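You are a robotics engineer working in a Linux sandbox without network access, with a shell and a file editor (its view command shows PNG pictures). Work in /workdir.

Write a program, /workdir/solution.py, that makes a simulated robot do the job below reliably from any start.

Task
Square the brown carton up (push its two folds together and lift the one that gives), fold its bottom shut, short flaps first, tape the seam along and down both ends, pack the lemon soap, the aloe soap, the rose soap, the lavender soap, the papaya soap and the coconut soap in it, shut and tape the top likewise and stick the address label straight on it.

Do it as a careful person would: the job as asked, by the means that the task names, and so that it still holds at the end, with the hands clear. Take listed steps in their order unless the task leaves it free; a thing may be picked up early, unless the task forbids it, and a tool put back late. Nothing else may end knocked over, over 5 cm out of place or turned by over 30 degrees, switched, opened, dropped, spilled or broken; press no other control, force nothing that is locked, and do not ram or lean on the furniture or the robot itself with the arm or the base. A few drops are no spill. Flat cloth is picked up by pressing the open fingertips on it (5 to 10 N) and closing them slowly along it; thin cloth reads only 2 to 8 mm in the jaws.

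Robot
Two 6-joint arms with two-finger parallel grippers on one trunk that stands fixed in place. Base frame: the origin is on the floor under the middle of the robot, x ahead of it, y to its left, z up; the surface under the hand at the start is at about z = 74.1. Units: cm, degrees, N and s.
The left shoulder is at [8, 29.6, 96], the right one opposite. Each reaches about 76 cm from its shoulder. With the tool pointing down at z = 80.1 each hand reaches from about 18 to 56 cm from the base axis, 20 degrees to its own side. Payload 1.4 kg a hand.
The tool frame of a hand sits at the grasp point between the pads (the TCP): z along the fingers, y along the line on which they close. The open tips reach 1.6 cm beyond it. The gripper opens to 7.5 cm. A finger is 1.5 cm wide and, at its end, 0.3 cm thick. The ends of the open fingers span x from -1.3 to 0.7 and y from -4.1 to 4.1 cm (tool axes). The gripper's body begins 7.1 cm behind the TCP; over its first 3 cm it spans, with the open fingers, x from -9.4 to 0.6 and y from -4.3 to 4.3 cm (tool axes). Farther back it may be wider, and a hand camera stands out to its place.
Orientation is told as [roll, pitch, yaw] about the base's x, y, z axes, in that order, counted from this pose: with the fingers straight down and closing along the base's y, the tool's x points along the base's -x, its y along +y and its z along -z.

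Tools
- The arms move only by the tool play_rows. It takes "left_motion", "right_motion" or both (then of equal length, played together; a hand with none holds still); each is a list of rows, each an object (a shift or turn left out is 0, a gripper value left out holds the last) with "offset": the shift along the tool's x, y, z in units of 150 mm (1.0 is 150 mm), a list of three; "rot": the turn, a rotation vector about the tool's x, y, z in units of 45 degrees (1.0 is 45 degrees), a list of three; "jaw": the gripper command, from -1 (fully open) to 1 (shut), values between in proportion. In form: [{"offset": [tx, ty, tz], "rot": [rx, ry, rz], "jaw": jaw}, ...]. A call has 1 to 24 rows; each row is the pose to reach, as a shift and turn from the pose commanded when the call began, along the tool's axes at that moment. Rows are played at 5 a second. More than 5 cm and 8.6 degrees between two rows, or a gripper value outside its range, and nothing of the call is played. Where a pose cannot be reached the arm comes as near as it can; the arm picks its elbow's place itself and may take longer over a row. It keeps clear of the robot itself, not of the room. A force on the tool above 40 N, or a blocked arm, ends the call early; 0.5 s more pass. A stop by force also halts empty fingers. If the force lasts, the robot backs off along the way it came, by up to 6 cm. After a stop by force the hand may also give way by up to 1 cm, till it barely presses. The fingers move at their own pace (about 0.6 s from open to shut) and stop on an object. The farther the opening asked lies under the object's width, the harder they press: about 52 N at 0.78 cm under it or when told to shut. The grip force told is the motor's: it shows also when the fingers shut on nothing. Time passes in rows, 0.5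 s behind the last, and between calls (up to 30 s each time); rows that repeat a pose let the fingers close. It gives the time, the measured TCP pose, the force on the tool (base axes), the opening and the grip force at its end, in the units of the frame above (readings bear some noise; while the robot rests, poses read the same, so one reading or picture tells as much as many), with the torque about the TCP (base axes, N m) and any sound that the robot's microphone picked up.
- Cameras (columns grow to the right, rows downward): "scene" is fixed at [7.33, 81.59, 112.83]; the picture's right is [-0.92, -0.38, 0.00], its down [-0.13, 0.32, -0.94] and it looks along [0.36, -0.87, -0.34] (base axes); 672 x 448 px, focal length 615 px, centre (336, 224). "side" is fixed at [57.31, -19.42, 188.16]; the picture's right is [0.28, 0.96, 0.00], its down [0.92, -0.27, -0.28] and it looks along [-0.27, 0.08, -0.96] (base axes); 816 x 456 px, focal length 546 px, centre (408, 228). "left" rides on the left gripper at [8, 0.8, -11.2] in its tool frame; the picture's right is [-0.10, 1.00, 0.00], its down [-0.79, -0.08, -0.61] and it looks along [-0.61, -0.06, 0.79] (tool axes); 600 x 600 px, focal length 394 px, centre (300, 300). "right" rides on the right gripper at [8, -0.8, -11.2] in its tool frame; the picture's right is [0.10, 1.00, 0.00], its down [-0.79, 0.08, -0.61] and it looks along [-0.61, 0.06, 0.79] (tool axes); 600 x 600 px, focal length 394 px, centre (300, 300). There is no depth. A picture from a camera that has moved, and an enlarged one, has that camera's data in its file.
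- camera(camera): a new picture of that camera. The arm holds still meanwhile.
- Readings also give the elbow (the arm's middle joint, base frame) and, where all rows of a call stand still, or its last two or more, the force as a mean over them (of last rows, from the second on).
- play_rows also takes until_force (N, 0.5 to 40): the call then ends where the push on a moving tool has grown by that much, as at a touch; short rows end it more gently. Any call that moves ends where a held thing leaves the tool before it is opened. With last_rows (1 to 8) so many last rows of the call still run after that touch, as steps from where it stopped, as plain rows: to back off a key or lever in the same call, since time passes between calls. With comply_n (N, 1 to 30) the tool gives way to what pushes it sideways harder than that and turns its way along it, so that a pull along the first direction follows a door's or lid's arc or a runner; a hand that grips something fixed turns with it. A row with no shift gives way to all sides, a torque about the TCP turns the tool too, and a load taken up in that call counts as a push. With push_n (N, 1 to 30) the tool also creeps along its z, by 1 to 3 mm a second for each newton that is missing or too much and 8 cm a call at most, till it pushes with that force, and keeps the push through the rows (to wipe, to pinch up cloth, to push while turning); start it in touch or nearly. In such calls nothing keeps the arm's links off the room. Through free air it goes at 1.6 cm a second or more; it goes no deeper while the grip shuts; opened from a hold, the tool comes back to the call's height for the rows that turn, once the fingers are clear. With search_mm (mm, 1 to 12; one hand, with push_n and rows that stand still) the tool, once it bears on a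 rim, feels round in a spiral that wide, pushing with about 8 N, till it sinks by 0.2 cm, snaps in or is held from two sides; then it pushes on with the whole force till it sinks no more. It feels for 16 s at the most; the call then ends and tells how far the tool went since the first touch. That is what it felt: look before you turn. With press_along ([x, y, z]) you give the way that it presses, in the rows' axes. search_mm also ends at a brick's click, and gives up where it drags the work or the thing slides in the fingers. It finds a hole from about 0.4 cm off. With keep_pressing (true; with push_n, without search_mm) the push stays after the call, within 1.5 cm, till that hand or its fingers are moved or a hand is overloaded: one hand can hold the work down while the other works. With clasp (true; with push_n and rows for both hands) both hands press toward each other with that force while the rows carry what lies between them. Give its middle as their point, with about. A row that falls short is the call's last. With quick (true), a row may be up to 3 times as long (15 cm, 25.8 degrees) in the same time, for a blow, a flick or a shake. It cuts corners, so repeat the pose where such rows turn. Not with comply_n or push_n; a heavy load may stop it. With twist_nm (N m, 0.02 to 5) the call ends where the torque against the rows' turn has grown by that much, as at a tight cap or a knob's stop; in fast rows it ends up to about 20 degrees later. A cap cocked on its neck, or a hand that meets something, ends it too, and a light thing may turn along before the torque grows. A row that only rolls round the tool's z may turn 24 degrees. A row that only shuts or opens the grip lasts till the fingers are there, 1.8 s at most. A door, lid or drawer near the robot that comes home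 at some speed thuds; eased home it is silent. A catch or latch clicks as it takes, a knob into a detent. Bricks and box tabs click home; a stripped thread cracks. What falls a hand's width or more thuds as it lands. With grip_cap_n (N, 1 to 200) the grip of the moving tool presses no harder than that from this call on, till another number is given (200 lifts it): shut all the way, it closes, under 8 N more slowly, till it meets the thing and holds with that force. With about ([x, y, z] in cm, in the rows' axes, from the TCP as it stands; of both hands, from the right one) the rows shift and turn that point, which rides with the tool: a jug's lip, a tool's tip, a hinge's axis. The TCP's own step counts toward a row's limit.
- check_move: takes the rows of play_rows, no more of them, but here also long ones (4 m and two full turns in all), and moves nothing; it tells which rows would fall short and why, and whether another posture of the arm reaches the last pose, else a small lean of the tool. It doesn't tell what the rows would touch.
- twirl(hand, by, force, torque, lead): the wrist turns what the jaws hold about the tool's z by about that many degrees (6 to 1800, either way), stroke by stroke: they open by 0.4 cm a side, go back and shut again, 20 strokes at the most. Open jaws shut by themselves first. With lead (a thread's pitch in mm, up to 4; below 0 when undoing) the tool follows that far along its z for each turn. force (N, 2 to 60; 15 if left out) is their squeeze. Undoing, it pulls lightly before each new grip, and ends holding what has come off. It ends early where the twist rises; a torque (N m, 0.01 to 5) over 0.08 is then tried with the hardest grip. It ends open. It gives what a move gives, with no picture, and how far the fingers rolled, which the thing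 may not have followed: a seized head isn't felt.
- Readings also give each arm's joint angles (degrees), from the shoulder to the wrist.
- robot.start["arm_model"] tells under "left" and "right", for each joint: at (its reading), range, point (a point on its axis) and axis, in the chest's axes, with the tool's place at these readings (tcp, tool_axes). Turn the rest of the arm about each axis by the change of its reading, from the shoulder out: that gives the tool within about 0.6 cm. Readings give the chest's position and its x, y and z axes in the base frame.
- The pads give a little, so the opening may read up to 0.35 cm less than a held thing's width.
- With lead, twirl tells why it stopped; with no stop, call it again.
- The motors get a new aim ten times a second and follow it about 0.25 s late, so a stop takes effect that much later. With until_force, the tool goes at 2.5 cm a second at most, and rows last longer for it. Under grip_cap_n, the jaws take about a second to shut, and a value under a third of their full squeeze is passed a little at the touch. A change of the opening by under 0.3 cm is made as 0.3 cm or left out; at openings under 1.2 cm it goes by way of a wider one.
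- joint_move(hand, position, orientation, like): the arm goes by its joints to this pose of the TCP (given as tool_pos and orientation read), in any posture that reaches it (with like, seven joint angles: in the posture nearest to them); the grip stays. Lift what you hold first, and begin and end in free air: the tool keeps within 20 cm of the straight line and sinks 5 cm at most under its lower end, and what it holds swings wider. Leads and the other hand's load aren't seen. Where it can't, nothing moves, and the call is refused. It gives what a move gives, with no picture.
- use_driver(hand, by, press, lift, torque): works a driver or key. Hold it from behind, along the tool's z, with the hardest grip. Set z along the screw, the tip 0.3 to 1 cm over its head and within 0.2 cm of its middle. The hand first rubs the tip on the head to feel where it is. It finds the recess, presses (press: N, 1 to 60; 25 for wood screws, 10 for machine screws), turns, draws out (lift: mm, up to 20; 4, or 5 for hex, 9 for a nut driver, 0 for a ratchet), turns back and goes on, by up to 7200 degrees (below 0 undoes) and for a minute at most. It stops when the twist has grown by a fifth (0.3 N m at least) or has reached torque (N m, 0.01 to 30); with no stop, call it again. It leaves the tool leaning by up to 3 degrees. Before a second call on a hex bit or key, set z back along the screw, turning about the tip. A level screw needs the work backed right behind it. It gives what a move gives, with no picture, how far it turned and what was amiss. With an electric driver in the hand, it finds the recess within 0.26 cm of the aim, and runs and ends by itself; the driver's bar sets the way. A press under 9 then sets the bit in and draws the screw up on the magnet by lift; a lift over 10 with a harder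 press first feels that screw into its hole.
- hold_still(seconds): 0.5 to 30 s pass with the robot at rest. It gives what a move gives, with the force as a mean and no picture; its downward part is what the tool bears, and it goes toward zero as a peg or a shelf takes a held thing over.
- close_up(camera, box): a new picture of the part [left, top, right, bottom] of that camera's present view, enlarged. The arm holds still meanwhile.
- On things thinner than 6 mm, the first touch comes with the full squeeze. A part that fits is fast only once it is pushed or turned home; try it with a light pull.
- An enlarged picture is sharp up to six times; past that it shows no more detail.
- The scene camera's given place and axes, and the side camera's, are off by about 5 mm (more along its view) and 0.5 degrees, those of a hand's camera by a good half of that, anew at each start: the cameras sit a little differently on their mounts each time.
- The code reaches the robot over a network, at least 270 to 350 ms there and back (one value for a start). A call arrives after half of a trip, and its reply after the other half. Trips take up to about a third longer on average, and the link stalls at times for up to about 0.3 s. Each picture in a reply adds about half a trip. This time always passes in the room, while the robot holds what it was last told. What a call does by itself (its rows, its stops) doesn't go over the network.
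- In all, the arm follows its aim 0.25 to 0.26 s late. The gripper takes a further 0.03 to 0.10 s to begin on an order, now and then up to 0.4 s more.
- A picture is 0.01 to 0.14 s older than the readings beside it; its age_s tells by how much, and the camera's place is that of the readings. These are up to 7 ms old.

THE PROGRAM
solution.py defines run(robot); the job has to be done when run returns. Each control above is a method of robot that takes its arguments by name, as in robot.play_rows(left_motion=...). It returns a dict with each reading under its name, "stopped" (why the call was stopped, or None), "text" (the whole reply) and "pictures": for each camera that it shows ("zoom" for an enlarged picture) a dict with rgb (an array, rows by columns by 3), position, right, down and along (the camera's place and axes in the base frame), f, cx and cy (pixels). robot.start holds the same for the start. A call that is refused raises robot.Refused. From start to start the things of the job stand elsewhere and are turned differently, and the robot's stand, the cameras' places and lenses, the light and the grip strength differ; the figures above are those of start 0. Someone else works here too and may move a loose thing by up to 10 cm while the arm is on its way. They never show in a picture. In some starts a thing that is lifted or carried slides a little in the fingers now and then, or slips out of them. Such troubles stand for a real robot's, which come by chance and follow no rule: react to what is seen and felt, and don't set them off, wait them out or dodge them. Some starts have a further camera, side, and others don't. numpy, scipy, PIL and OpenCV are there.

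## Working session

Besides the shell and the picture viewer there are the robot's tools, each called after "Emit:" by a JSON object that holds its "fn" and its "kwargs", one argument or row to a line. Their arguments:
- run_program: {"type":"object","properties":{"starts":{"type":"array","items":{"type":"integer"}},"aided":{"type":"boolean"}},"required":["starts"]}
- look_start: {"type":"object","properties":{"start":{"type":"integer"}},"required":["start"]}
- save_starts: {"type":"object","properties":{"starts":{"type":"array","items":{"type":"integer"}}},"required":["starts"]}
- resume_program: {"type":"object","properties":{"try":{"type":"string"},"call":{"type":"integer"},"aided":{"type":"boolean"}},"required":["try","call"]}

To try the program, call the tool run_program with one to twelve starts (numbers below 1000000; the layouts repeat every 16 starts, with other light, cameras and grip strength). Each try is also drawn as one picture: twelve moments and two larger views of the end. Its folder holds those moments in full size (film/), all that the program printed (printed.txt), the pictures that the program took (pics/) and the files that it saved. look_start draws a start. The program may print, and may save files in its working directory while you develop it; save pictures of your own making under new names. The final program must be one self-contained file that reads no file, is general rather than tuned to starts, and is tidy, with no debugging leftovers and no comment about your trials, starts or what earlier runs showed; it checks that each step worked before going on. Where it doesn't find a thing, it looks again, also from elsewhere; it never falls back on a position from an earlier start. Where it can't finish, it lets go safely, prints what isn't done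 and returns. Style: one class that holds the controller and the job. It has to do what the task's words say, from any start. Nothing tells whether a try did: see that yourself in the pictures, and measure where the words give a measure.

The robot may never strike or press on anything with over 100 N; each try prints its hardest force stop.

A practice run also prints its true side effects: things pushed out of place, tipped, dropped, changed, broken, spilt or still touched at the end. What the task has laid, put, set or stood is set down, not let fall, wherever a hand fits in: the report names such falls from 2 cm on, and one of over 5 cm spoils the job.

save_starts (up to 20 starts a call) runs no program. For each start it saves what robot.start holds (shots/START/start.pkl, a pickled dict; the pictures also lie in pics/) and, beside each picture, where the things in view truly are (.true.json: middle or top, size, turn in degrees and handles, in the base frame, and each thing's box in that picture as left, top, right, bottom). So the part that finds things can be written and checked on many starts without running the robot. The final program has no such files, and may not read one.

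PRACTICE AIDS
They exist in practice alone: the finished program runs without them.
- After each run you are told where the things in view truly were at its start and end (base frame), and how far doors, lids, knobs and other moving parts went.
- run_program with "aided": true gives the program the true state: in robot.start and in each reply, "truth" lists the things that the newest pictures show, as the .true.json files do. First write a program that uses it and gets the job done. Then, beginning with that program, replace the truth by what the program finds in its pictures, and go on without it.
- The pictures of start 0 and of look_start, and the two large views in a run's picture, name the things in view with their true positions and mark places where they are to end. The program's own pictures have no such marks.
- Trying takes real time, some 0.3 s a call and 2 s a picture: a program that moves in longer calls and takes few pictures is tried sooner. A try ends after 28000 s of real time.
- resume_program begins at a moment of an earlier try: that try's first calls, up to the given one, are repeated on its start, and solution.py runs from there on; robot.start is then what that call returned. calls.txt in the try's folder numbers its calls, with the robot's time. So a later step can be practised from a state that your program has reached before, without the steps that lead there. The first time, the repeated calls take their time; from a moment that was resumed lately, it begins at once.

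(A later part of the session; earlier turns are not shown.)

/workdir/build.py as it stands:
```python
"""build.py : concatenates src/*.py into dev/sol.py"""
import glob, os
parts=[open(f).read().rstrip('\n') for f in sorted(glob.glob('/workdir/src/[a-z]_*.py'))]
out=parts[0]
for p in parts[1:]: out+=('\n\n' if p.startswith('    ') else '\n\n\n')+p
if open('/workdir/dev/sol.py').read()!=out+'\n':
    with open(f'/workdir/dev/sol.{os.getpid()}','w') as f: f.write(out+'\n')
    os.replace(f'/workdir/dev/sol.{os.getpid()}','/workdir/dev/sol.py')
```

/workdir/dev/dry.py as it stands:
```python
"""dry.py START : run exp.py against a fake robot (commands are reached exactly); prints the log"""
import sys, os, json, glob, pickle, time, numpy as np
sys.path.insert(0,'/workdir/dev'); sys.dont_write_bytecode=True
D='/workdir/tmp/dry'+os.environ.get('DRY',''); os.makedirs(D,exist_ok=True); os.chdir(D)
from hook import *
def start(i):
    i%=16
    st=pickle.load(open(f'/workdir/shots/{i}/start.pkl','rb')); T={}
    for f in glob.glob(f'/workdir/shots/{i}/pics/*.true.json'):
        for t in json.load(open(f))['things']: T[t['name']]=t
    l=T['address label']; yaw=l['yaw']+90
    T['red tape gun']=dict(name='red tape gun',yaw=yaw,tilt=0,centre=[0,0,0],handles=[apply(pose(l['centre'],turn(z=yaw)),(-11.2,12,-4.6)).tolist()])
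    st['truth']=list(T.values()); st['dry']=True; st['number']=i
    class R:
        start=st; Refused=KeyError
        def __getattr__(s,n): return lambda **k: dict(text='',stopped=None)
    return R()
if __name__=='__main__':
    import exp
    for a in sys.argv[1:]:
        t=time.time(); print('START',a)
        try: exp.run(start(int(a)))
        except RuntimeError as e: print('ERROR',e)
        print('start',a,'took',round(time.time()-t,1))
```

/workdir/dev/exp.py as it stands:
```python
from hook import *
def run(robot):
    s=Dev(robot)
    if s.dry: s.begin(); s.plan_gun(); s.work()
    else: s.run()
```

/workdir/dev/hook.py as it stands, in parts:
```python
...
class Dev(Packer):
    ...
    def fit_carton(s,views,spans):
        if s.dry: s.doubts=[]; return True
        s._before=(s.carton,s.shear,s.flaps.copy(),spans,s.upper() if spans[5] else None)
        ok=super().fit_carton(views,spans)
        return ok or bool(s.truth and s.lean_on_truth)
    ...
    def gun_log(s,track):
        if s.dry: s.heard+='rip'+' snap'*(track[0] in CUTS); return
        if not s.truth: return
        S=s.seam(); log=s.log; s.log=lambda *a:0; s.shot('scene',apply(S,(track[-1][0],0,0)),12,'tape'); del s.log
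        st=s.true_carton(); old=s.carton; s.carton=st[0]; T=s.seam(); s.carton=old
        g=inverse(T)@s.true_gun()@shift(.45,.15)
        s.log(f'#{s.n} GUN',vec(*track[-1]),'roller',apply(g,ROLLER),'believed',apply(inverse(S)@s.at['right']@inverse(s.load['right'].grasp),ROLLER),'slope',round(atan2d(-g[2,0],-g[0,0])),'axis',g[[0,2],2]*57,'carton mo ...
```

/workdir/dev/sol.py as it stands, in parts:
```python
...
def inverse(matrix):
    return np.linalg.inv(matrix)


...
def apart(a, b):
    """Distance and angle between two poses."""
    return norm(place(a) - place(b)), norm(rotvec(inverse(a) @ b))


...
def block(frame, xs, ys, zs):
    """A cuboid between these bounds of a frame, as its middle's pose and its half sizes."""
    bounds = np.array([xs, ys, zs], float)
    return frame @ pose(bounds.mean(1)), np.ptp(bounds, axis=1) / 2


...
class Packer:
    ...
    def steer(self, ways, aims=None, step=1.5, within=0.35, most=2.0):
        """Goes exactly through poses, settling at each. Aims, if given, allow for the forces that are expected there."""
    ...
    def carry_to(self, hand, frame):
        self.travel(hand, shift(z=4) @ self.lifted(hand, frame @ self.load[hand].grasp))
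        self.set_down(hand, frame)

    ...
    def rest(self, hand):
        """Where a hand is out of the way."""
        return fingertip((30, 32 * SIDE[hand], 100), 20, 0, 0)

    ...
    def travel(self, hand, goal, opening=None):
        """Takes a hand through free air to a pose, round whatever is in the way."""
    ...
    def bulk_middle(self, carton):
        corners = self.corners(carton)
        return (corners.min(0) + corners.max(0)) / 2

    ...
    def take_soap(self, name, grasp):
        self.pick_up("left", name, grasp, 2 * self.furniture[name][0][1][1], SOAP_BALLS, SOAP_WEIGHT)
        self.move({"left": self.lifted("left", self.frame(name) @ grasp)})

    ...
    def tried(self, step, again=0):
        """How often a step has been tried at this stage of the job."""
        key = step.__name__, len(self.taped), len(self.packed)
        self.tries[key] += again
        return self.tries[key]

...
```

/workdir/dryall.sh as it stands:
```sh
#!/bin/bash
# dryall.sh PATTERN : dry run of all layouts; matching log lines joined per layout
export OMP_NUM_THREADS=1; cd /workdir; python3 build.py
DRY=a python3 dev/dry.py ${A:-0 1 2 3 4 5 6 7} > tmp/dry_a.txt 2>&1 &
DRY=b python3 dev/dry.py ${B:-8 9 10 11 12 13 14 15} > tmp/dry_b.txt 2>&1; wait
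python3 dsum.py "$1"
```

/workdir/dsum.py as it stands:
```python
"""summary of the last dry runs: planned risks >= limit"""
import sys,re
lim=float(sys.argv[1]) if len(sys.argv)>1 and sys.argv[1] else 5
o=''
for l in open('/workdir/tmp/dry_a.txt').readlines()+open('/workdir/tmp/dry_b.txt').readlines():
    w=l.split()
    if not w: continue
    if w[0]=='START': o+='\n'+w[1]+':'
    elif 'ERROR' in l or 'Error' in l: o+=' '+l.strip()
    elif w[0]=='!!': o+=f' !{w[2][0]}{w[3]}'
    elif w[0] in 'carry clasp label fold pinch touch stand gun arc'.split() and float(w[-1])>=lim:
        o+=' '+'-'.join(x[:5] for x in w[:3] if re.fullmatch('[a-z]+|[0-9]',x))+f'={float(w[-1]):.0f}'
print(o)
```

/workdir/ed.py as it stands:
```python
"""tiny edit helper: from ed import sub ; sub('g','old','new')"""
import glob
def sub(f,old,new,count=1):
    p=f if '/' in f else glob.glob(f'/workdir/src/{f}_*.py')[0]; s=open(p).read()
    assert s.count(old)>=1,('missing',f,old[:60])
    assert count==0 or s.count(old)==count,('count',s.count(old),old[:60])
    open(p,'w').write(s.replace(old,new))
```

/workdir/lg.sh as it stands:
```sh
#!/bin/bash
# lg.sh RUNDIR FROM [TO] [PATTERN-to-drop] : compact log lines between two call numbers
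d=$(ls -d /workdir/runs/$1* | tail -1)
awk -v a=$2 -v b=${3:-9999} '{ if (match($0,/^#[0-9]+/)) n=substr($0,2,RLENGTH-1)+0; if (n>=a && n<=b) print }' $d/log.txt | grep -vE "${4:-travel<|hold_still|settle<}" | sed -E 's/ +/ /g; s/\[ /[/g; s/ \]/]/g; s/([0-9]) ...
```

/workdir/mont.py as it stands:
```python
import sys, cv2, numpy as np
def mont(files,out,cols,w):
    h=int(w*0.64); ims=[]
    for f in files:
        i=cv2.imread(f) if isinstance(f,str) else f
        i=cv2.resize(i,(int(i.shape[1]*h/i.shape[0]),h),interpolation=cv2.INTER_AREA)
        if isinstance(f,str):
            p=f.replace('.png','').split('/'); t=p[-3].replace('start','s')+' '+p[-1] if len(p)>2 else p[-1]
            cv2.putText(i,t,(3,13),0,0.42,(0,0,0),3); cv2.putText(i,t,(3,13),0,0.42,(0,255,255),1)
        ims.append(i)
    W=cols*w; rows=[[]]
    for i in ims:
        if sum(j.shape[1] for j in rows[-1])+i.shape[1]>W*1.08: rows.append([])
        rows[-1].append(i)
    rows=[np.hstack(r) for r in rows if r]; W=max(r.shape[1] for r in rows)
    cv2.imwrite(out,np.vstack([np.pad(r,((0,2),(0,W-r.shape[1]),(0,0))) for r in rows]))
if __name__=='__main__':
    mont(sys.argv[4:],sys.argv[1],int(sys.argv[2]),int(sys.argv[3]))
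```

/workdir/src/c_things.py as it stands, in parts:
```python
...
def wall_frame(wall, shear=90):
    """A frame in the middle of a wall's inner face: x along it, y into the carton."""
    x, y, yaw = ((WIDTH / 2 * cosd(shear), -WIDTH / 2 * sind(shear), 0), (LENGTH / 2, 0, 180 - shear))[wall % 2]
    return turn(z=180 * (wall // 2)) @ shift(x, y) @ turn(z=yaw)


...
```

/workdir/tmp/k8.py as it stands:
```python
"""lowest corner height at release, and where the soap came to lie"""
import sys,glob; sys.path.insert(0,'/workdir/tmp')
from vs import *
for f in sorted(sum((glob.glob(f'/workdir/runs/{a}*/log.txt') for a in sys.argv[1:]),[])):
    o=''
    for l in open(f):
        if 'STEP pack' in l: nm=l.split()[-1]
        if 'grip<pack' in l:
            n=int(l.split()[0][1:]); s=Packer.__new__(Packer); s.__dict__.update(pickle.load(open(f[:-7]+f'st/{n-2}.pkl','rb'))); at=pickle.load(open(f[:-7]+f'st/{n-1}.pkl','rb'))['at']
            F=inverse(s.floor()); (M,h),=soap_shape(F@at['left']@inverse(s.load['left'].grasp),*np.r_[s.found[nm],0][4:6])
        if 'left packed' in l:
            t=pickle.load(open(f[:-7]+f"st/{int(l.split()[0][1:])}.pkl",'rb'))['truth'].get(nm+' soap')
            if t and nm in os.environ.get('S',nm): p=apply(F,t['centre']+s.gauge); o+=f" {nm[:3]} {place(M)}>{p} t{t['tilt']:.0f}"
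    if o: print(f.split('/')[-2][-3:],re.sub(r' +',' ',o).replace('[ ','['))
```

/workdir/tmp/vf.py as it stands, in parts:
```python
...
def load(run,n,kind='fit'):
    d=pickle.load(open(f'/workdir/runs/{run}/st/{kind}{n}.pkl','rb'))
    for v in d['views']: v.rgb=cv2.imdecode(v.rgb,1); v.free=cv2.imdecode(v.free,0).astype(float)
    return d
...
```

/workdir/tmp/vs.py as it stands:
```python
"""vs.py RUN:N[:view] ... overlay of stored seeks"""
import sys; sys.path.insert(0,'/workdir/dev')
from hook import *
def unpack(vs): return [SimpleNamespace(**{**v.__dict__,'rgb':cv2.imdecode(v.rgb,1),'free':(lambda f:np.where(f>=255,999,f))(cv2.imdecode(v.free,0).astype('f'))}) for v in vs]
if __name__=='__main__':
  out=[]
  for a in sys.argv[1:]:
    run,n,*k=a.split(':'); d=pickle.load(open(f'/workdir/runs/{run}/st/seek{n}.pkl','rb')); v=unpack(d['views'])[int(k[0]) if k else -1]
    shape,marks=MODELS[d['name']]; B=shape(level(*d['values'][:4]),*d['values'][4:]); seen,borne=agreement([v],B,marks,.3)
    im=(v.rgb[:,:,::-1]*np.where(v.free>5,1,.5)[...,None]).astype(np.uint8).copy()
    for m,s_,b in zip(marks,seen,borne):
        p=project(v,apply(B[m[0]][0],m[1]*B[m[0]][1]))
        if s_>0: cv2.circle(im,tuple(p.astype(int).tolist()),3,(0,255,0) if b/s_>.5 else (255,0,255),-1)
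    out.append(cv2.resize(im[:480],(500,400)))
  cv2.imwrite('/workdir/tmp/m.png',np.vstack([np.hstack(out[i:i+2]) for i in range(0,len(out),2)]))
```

```bash
cd /workdir; grep -c 'ONSET\[-1\] + vec' src/i_tape.py; CUT=130 ./lg.sh 089_start83 601 627; cat runs/089_start83/printed.txt | head; cat src/h_*.py
```

```text
1
#601 FIT q0.83 C[42.4 2.8 80.1] u141 sh88 bot[90 90 90 90] top[1 -66 1 -2] err[0.2 0 0.2] 0.4 sh0 f[1 -4 0 -1]
#601 STEP pack lavender
carry lavender [-2.5 3.4 9.2 -0.5 -15 7.7] 9.9
#604 SEEK lavender [52.2 46.8 78.7 4.8 4.7 0] q1.00 err[0.1 0 -0.1] -0.2
#605 t1295 steer<pick_up |L [49.6 46.5 82.9] e[0.3 0.2 1] F[0 -1 0] w6.7 
#607 t1298 steer<pick_up |L [49.4 46.3 80.2] e[0.3 0.2 0.8] F[0 0 0] w6.7 
#608 t1299 pick_up<take_soap |L [49.4 46.2 78.8] e[0.3 0.1 0.8] F[-1 0 0] w6.7 
#609 t1301 grip<pick_up |L [49.4 46.3 78.8] e[0.3 0.2 0.7] F[0 0 2] w5.0 
#610 t1303 pick_up<take_soap |L [48.8 46.1 80.1] e[-0.5 -0.2 -1.3] F[0 0 -2] w5.0 
#611 t1304 take_soap<pack |L [48.8 46.1 85.1] e[-0.3 -0.1 -1.3] F[-1 -1 -2] w5.0 
#615 FIT q0.75 C[42.5 2.8 80.1] u141 sh88 bot[90 90 90 90] top[1 -66 1 -2] err[0.2 0 0.2] 0.4 sh0
#616 t1313 steer<pack |L [41.8 3.5 99.3] e[0.1 0.1 -0.3] F[1 -1 0] w5.0 
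#618 t1317 steer<pack |L [40.7 4.2 86.8] e[-0.1 0.2 0.1] F[-2 0 -2] w4.9 
#619 t1318 steer<pack |L [37 3.9 84.8] e[0.5 0.1 0.4] F[0 1 -2] w4.9 
#621 t1321 steer<pack |L [36.1 4.1 83.1] e[0.1 0.3 2.4] F[-1 2 5] w4.9 
#624 t1325 grip<pack |L [35.9 4.2 82.6] e[0 0.1 0.1] F[-2 1 0] w5.7 
#625 t1329 pack<attempt |L [41.6 3.4 99.3] e[-0.1 0.1 -0.4] F[2 -1 1] w5.7 
#626 shot left packed: C[43 2.4 79.9] u142 z[0.2 0.1 57.3] sh88 top[0 -62 1 -1] 
pack: something holds the hand up
pack: stopped in row 10 (left hand): the held thing left the tool; the commanded pose is now the measured one
tuck_top: the carton has moved
Stopped: tuck_top keeps failing. Not done: the top, the label.
    # Flaps

    def plan_pinch(self, hand, wall, cartons, shears, angles, other=None):
        """The best grip on an upper flap, in the flap's frame, for taking it through these states."""
        self.opening[hand] = 0
        flaps, end = self.flaps.tolist(), self.upper()
        flaps[end][wall] = angles
        panels = [part for name, part in carton_blocks(cartons, shears, flaps).items() if name != (end, wall)]
        frames = cartons @ flap_frame(wall, end, angles, shears)
        other = self.rest(OTHER[hand])[None] if other is None else other

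        def cost(*values):
            return (self.risk(hand, frames @ pinch(*values), self.room(), panels, other) + np.abs(values[1][:, 0]) / 60
                    + self.risk(hand, frames[[0, -1]] @ pinch(*values) @ shift(z=-6), self.room(), other=other[[0, -1]]))

        values, risk = search(cost, [(2.5 - half_span(wall), half_span(wall) - 2.5), (-78, 78), (-1, 1)])
        self.log('pinch', hand, wall, self.why(hand, frames @ pinch(*values), other, panels), values, round(risk, 1))
        return pinch(*values)

    def take_flap(self, hand, wall, grasp):
        tool = self.carton @ flap_frame(wall, self.upper(), self.flaps[self.upper(), wall], self.shear) @ grasp
        self.travel(hand, tool @ shift(z=-6), 4)
        self.check_carton([hand])
        self.steer({hand: tool @ shift(z=vec(-5, 0))})
        self.grip(hand, 0)
        if not self.holds(hand, BOARD):
            raise RuntimeError("the fingers missed the flap")

    def leave_flap(self, hand):
        self.aim[hand] = self.at[hand]
        self.grip(hand, 4)
        self.move({hand: self.aim[hand] @ shift(z=-6.5)})

    def drag(self, spot):
        """The left hand draws the open carton to a spot by the nearer long flap."""
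        cartons, wall = self.rolled(0, spot, 4), min(LONG, key=lambda wall: place(self.carton @ wall_frame(wall))[0])
        angles = np.full(4, self.flaps[self.upper(), wall])
        grasp = self.plan_pinch("left", wall, cartons, self.shear, angles)
        self.travel("right", self.rest("right"))
        self.take_flap("left", wall, grasp)
        tools = cartons @ flap_frame(wall, self.upper(), angles, self.shear) @ grasp
        self.move({"left": tools}, step=1.0, bend=3)
        self.settle({"left": tools[-1]}, tries=1)
        self.carton = cartons[-1]
        self.leave_flap("left")

    def start_flap(self, hand, wall):
        self.travel(OTHER[hand], self.rest(OTHER[hand]))
        self.twist_flap(hand, wall, 55)

    def twist_flap(self, hand, wall, angle):
        """Twists an upper flap inward. A push on a crease that is still stiff would only shear or shove the carton."""
        end = self.upper()
        bends = np.linspace(self.flaps[end, wall], angle, 10)
        grasp = self.plan_pinch(hand, wall, self.carton, self.shear, bends[::3], self.at[OTHER[hand]][None])
        self.take_flap(hand, wall, grasp)
        tools = self.carton @ flap_frame(wall, end, bends, self.shear) @ grasp
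        self.move({hand: tools}, bend=5)
        self.settle({hand: tools[-1]}, within=0.5, tries=1)
        self.shot('scene', tag='twisted')
        self.wait(3)
        self.move({hand: tools[:4:-1]})
        self.flaps[end, wall] = 0.55 * angle
        self.leave_flap(hand)

    def share_out(self, walls):
        """Which hand takes which of two opposite walls."""
        leftward = [place(self.carton @ wall_frame(wall))[1] for wall in walls]
        return {"right": walls[np.argmin(leftward)], "left": walls[np.argmax(leftward)]}

    def plan_fold(self, hand, end, wall, angle, alongs, other, keep_out=()):
        """How a fingertip, somewhere between two places along a flap, bends it to an angle."""
        self.opening[hand] = 0
        rest, share = self.flaps[end, wall], np.linspace(0, 1, 10)
        angles = np.r_[rest - 12, np.linspace(rest - 18, angle, 9)]
        frames = self.carton @ flap_frame(wall, end, angles, self.shear)
        faces, radius = frames[:, :3, 1], np.r_[10, np.interp(angles[1:], [45, 90], [5.6, 5.2])]
        moment = np.clip(0.07 * (angles - rest), 0, np.interp(angles, [0, 150], [1.7, 3])) * half_span(wall)
        forces = (moment / radius)[:, None] * faces
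        flaps = self.flaps.tolist()
        flaps[end][wall] = np.maximum(angles, max(rest, 35))
        panels = carton_blocks(self.carton, self.shear, flaps)
        touched = [panels.pop((end, wall)), panels.pop((end, (wall + 2) % 4)), panels.pop(wall)]
        blocks = [*self.room(), *panels.values(), *keep_out]

        def way(along, *values):
            lean_x, lean_y, yaw = (mix(first, first + change, share) for first, change in zip(values[:3], values[3:]))
            return fingertip(apply(frames, vec(along, -BOARD - 0.3, radius)), lean_x, lean_y, outward(hand, place(self.carton)) + yaw)

        def leaving(tools):
            return shift(z=3) @ tools[..., 6, :, :] @ shift(z=-3)

        def cost(*values):
            tools = way(*values)
            strained = np.maximum(6 - arm_joints(hand, np.array([pressing(hand, tools[:, -1], forces[-1]), leaving(tools)]))[1].min(0), 0)
            glancing = np.maximum(np.interp(angles, [-20, 60], [-0.65, 0.35]) - (tools[..., :3, 2] * faces).sum(-1), 0).max(-1)
            return (self.risk(hand, tools, blocks, touched, other, 1.5) + 20 * glancing + (strained / 3)**2
                    + norm(vec(*values[4:]))[:, 0] / 30 + ((vec(*values[:3])[:, 0] / vec(8, 50, 50))**2).sum(-1))

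        values, risk = search(cost, [alongs] + [(-size, size) for size in (45, 45, 105, 30, 30, 15)])
        self.log('fold', hand, wall, values, round(risk, 1))
        tools = way(*values)
        return SimpleNamespace(end=end, wall=wall, angles=angles, along=values[0], tools=tools,
                               aims=pressing(hand, tools, forces), back=[*tools[:5:-1], leaving(tools)])

    def plan_pair(self, end, walls, angles, alongs, keep_out=()):
        """How both hands bend two opposite flaps, in line with each other so that the carton stays put."""
        walls = self.share_out(walls)
        across = half_span(walls["right"] + 1)
        for_left = block(self.carton @ flap_frame(walls["right"], end, 0, self.shear), (-4, 4), (across + 1, across + 9), (0, 22))
        right = self.plan_fold("right", end, walls["right"], angles["right"], alongs, self.rest("left"), [for_left, *keep_out])
        left = self.plan_fold("left", end, walls["left"], angles["left"], (-right.along,) * 2, right.tools)
        return {"right": right, "left": left}

    def fold(self, plans, seconds):
        for hand, plan in plans.items():
            self.travel(hand, plan.tools[0])
        self.check_carton(plans)
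        self.steer({hand: plan.tools[1:] for hand, plan in plans.items()}, {hand: plan.aims[1:] for hand, plan in plans.items()},
                   within=0.8, most=6)
        self.shot('scene', tag='bent')
        self.wait(seconds)
        for plan in plans.values():
            self.flaps[plan.end, plan.wall] = plan.angles[-1]

    def unfold(self, plans):
        """Lets bent flaps spring back as far as they will, and lifts the fingers off them."""
        self.move({hand: plan.back for hand, plan in plans.items()})
        for plan in plans.values():
            self.flaps[plan.end, plan.wall] = 0.6 * plan.angles[-1]

    def crease(self, walls, angle, seconds):
        plans = self.plan_pair(self.upper(), walls, dict.fromkeys(SIDE, angle), (4 - half_span(walls[0]), half_span(walls[0]) - 4))
        self.fold(plans, seconds)
        self.unfold(plans)

    def tuck_top(self):
        """Folds the short top flaps in, and a long one over them.

        The right flap meets the soaps before it is bent enough to stay, so it is held down meanwhile.
        """
        walls = self.share_out(LONG)
        long_flap = self.carton @ flap_frame(walls["left"], TOP, 0)
        sweep = block(long_flap, (-LENGTH / 2, LENGTH / 2), (0, FLAP - 1), (0, FLAP - 1))
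        away = -np.sign(apply(inverse(self.carton @ flap_frame(self.share_out(SHORT)["right"], TOP, 0)), place(long_flap))[0])
        plans = self.plan_pair(TOP, SHORT, {"left": 158, "right": 114}, sorted(away * vec(2.5, 4.5)), [sweep])
        self.fold(plans, 15)
        self.move({"right": pressing("right", plans["right"].tools[-1], -12 * Z)}, step=1)
        self.unfold({"left": plans["left"]})
        self.shot('side', tag='short')
        self.twist_flap("left", walls["left"], 62)
        self.unfold({"right": plans["right"]})
```

```bash
cd /workdir && ls runs/089_start83/im | grep -v pkl | grep -v tape | tr '\n' ' ' | cut -c1-700; grep ' FIT ' runs/089_start83/log.txt | sed -E 's/C\[.*(bot\[[^]]*\]) (top\[[^]]*\]).*/\2/; s/ FIT q....//' | uniq -f1 | awk 'NR%2==0' | tr '\n' ' ' | cut -c1-900; python3 mont.py tmp/m.png 3 400 runs/089_start83/im/626_left_packed.png runs/089_start83/im/7*_left_packed.png $(ls runs/089_start83/im/7*_scene_bent.png | head -1)
```

```text
075_scene_pop.png 078_scene_held.png 097_scene_grip.png 100_scene_stands.png 1022_scene_bent.png 1026_side_short.png 1037_scene_twisted.png 1090_scene_bent.png 1094_side_short.png 1105_scene_twisted.png 1159_scene_bent.png 115_side_sheared.png 1163_side_short.png 1174_scene_twisted.png 1228_scene_bent.png 1232_side_short.png 1244_scene_twisted.png 143_scene_twisted.png 166_scene_twisted.png 194_scene_bent.png 215_scene_twisted.png 240_scene_twisted.png 268_scene_bent.png 401_scene_over.png 423_scene_over.png 443_scene_over.png 501_left_packed.png 539_left_packed.png 594_left_packed.png 626_left_packed.png 689_left_packed.png 719_left_packed.png 777_scene_bent.png 781_side_short.png 835_scene
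#451 top[-1 -2 1 -0] #508 top[1 -1 2 -2] #567 top[1 -63 1 -2] #633 top[0 -65 2 -3] #696 top[0 -64 1 -3] #746 top[-1 -65 -1 -1] #793 top[-1 68 -1 67] #843 top[-1 95 -1 114] #881 top[-0 68 0 89] #930 top[-1 69 -1 94] #979 top[-1 95 1 114] #1030 top[-2 95 2 114] #1068 top[-1 71 0 89] #1117 top[4 74 0 96] #1167 top[3 95 0 114] #1206 top[5 71 2 90] #1256 top[6 74 -0 90] 
```

View /workdir/tmp/m.png

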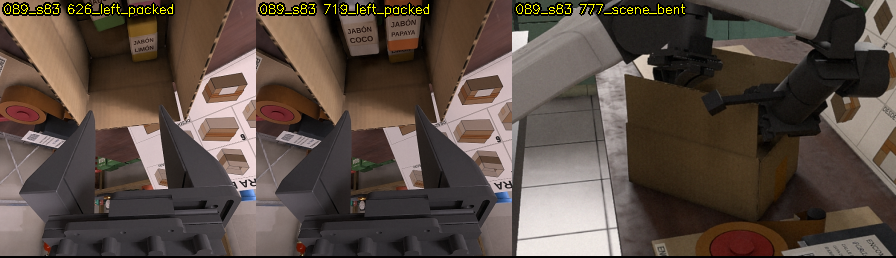

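```bash
cd /workdir && CUT=130 ./lg.sh 089_start83 517 548; cat > tmp/fv.py <<'E'
"""fv.py RUN:N:view ... raw views of stored carton fits"""
import sys; sys.path.insert(0,'/workdir/tmp')
from vs import *
out=[]
for a in sys.argv[1:]:
    r,n,k=a.split(':'); v=unpack(pickle.load(open(f'/workdir/runs/{r}/st/fit{n}.pkl','rb'))['views'])[int(k)]; im=v.rgb[:,:,::-1]
    im=im[:400,100:500] if v.camera in SIDE else im[:,(im.shape[1]-im.shape[0])//2:][:,:im.shape[0]]
    out.append(cv2.resize(im,(330,330)))
cv2.imwrite('/workdir/tmp/m.png',np.hstack(out))
E
ls runs/089_start83/st | grep 'fit[56]' | tr '\n' ' '; python3 tmp/fv.py 089_start83:615:0 089_start83:633:0 089_start83:633:-1 089_start83:726:-1
```

```text
#518 t1119 pick_up<take_soap |L [61.1 47.5 79.2] e[0 0.1 0.3] F[0 0 1] w6.7 
#519 t1122 grip<pick_up |L [61.2 47.5 79.3] e[0.1 0.1 0.4] F[1 1 3] w4.8 
#520 t1123 pick_up<take_soap |L [61.1 47.5 80.5] e[-0.1 0 -0.6] F[-2 -2 -2] w4.8 
#521 t1125 take_soap<pack |L [59.5 47 85.3] e[0.2 0.1 -0.8] F[2 1 -2] w4.8 
#525 FIT q0.76 C[40.5 5.4 80.1] u142 sh88 bot[90 90 90 90] top[1 -1 2 -2] err[0 0.2 0.3] 0.3 sh0
#526 t1134 steer<pack |L [40.2 5.8 99.4] e[0.3 0 -0.2] F[1 -1 -1] w4.8 
#528 t1137 steer<pack |L [38.7 6.8 86.9] e[-0.1 0.1 0.3] F[-1 1 -1] w4.8 
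#530 t1140 steer<pack |L [41 5.1 84] e[0 0.1 0.3] F[-2 2 -1] w4.8 
#531 t1142 steer<pack |L [41.4 1.5 81.4] e[-1.3 1.8 -0.3] F[-1 0 4] w4.8 
#534 t1146 steer<pack |L [42.5 -0.1 80.4] e[-1.1 1.2 1.3] F[-3 2 8] w4.8 
#537 t1150 grip<pack |L [42.8 -0.3 78.2] e[-0.6 0.6 1.4] F[-1 1 7] w5.7 
#538 t1156 pack<attempt |L [39.8 5.7 99.2] e[-0.1 -0.1 -0.4] F[1 -1 0] w5.7 
#539 shot left packed: C[44.8 -0.5 79.9] u137 z[0.2 0.1 57.3] sh88 bot[? 90 ? ?] top[0 -62 0 -1] 
#546 FIT q0.81 C[44.1 0 80.1] u138 sh88 bot[90 90 90 90] top[1 -61 1 -3] err[0 0.1 0.2] 0.6 sh0 f[1 1 0 -1]
#546 STEP drag
pinch left 2 m24@0[48 34 76 64 90 6] [-8.5 -7.2 -0.9] 0.1
fit508.pkl fit525.pkl fit546.pkl fit552.pkl fit567.pkl fit581.pkl fit601.pkl fit61.pkl fit615.pkl fit633.pkl fit661.pkl fit67.pkl fit676.pkl fit696.pkl 
```

View /workdir/tmp/m.png

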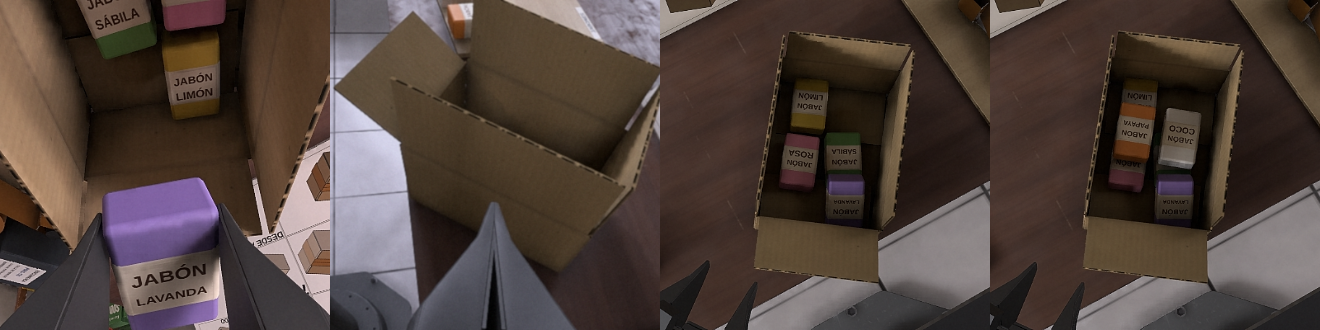

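```bash
cd /workdir && cat > tmp/e1.py <<'E'
import sys; sys.path.insert(0,'/workdir')
from ed import sub
sub('f','''    def check_carton(self, hands, limit=1.5):
        """Makes sure, from where these hands are, that the carton is still where they are about to touch it."""
        before, target = self.carton, self.bulk_middle(self.carton)
        found = self.fit_carton([self.see(camera, target) for camera in (*hands, *self.fixed)], (12, 12, 0, 30, 0, 0))
        if not found or np.dot''','''    def glance_at_carton(self, hands):
        target = self.bulk_middle(self.carton)
        return self.fit_carton([self.see(camera, target) for camera in (*hands, *self.fixed)], (12, 12, 0, 30, 0, 0))

    def check_carton(self, hands, limit=1.5):
        """Makes sure, from where these hands are, that the carton is still where they are about to touch it."""
        before = self.carton
        if not self.glance_at_carton(hands) or np.dot''')
sub('k','''        """Puts a soap into the carton, or just nearer, if it can't be taken as the carton needs.

        The hand barely fits in, so its body passes the right flap's edge first and its camera the left one after that.
        """
        self.travel("right", self.rest("right"))
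        floor = self.floor()
        walls = [block(floor @ wall_frame(wall),''','''        """Puts a soap into the carton, or just nearer, if it can't be taken as the carton needs."""
        self.travel("right", self.rest("right"))
        walls = [block(self.floor() @ wall_frame(wall),''')
sub('k','''            return self.carry_to("left", put @ inverse(grasp))
        entry =''','''            self.carry_to("left", put @ inverse(grasp))
        else:
            self.take_soap(name, grasp)
            self.put_in(name, put)

    def put_in(self, name, put):
        """The hand barely fits in, so its body passes the right flap's edge first and its camera the left one after that."""
        floor, tries = self.floor(), self.tried(self.pack)

        def carton_stays():
            self.glance_at_carton(["left"])
            return np.dot(apart(floor, self.floor()), (1, 0.15)) < 1.5 + tries

        entry =''')
sub('k','''        self.take_soap(name, grasp)
        self.travel("left", way[0])''','''        self.travel("left", way[0])''')
sub('k','''            self.steer({"left": way})
''','''            self.steer({"left": way[:2]})
            if not carton_stays():
                raise RuntimeError("the carton has moved")
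            self.steer({"left": way[2:]})
''')
sub('k','min(2 * self.tried(self.pack), 3 if name in SOAPS[4:] else 4):','min(2 * tries, 3 if name in SOAPS[4:] else 4) and carton_stays():')
E
python3 tmp/e1.py; sed -i "s/'grip<pack' in l/re.search('grip<(pack|put_in)',l)/" tmp/k8.py; CUT=130 ./lg.sh 089_start82 580 600; grep -h 'SEEK lavender' runs/089_start82/log.txt
```

```text
#582 FIT q0.75 C[34.8 0.1 80.2] u134 sh91 bot[90 90 90 90] top[0 0 3 0] err[-0.1 0.1 0.2] 0.6 sh2 f[0 0 1 0]
#582 STEP pack lavender
carry lavender [-2.6 3.2 9.7 -0.5 -15 8.1] 9.4
#585 SEEK lavender [43.4 38.2 78.9 64.2 4.8 0] q0.99 err[-0.2 0 0] 0.2
#586 t1208 steer<pick_up |L [42.6 35.4 82.7] e[0.3 0 0.7] F[0 0 0] w6.8 
#588 t1210 steer<pick_up |L [42.5 35.3 80.3] e[0.4 0 0.6] F[1 0 0] w6.8 
#589 t1212 pick_up<take_soap |L [42.4 35.3 79.1] e[0.3 0 0.6] F[-2 0 1] w6.8 
#590 t1214 grip<pick_up |L [42.3 35.4 79.1] e[0.2 0 0.6] F[0 0 0] w0.0 
#590 TROUBLE the fingers missed the lavender
#590 STEP recover
#591 t1216 withdraw<free_hand |R [28.3 -31.8 107] e[0 0.1 -0.1] F[-1 0 -2] w0.0 
#592 t1218 withdraw<free_hand |L [42.6 34.9 86.5] e[-0.2 0.2 -0.7] F[0 -1 -2] w0.0 
#599 SEEK lavender [50.5 37.2 78.8 242.3 4.8 -35.1] q0.96 err[-0.4 0 -0.1] -1.7
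#61 SEEK lavender [43.5 38.3 78.9 66.6  4.8  0. ] q0.94 err[-0.2  0.1  0. ] 2.6
#585 SEEK lavender [43.4 38.2 78.9 64.2  4.8  0. ] q0.99 err[-0.2  0.   0. ] 0.2
#599 SEEK lavender [ 50.5  37.2  78.8 242.3   4.8 -35.1] q0.96 err[-0.4 -0.  -0.1] -1.7
#609 SEEK lavender [ 50.8  37.2  78.9 243.    4.8 -35.1] q1.00 err[-0.1  0.   0. ] -1.0
```

```bash
cd /workdir && A="9" B="3" ./dryall.sh 18 | cut -c1-300; cat solution.py | head -20
```

```text
9: ValueError: The truth value of an array with more than one element is ambiguous. Use a.any() or a.all()
3: ValueError: The truth value of an array with more than one element is ambiguous. Use a.any() or a.all()
import sys; sys.path.insert(0,'/workdir/dev'); sys.dont_write_bytecode=True
def run(robot):
    import exp, shutil, traceback
    shutil.copy('/workdir/dev/exp.py','exp_copy.py')
    exp.run(robot)
```

```bash
cd /workdir && tail -7 tmp/dry_a.txt | cut -c1-140; sed -i "s/(track\[0\] in CUTS)/(tuple(track[0]) in CUTS)/" dev/hook.py;  A="9" B="3" ./dryall.sh 18 | cut -c1-300
```

```text
  File "/workdir/dev/sol.py", line 1581, in roll
    self.gun_log(track)
    ~~~~~~~~~~~~^^^^^^^
  File "/workdir/dev/hook.py", line 177, in gun_log
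    if s.dry: s.heard+='rip'+' snap'*(track[0] in CUTS); return
                                      ^^^^^^^^^^^^^^^^
ValueError: The truth value of an array with more than one element is ambiguous. Use a.any() or a.all()

9:
3: !a1.0
```

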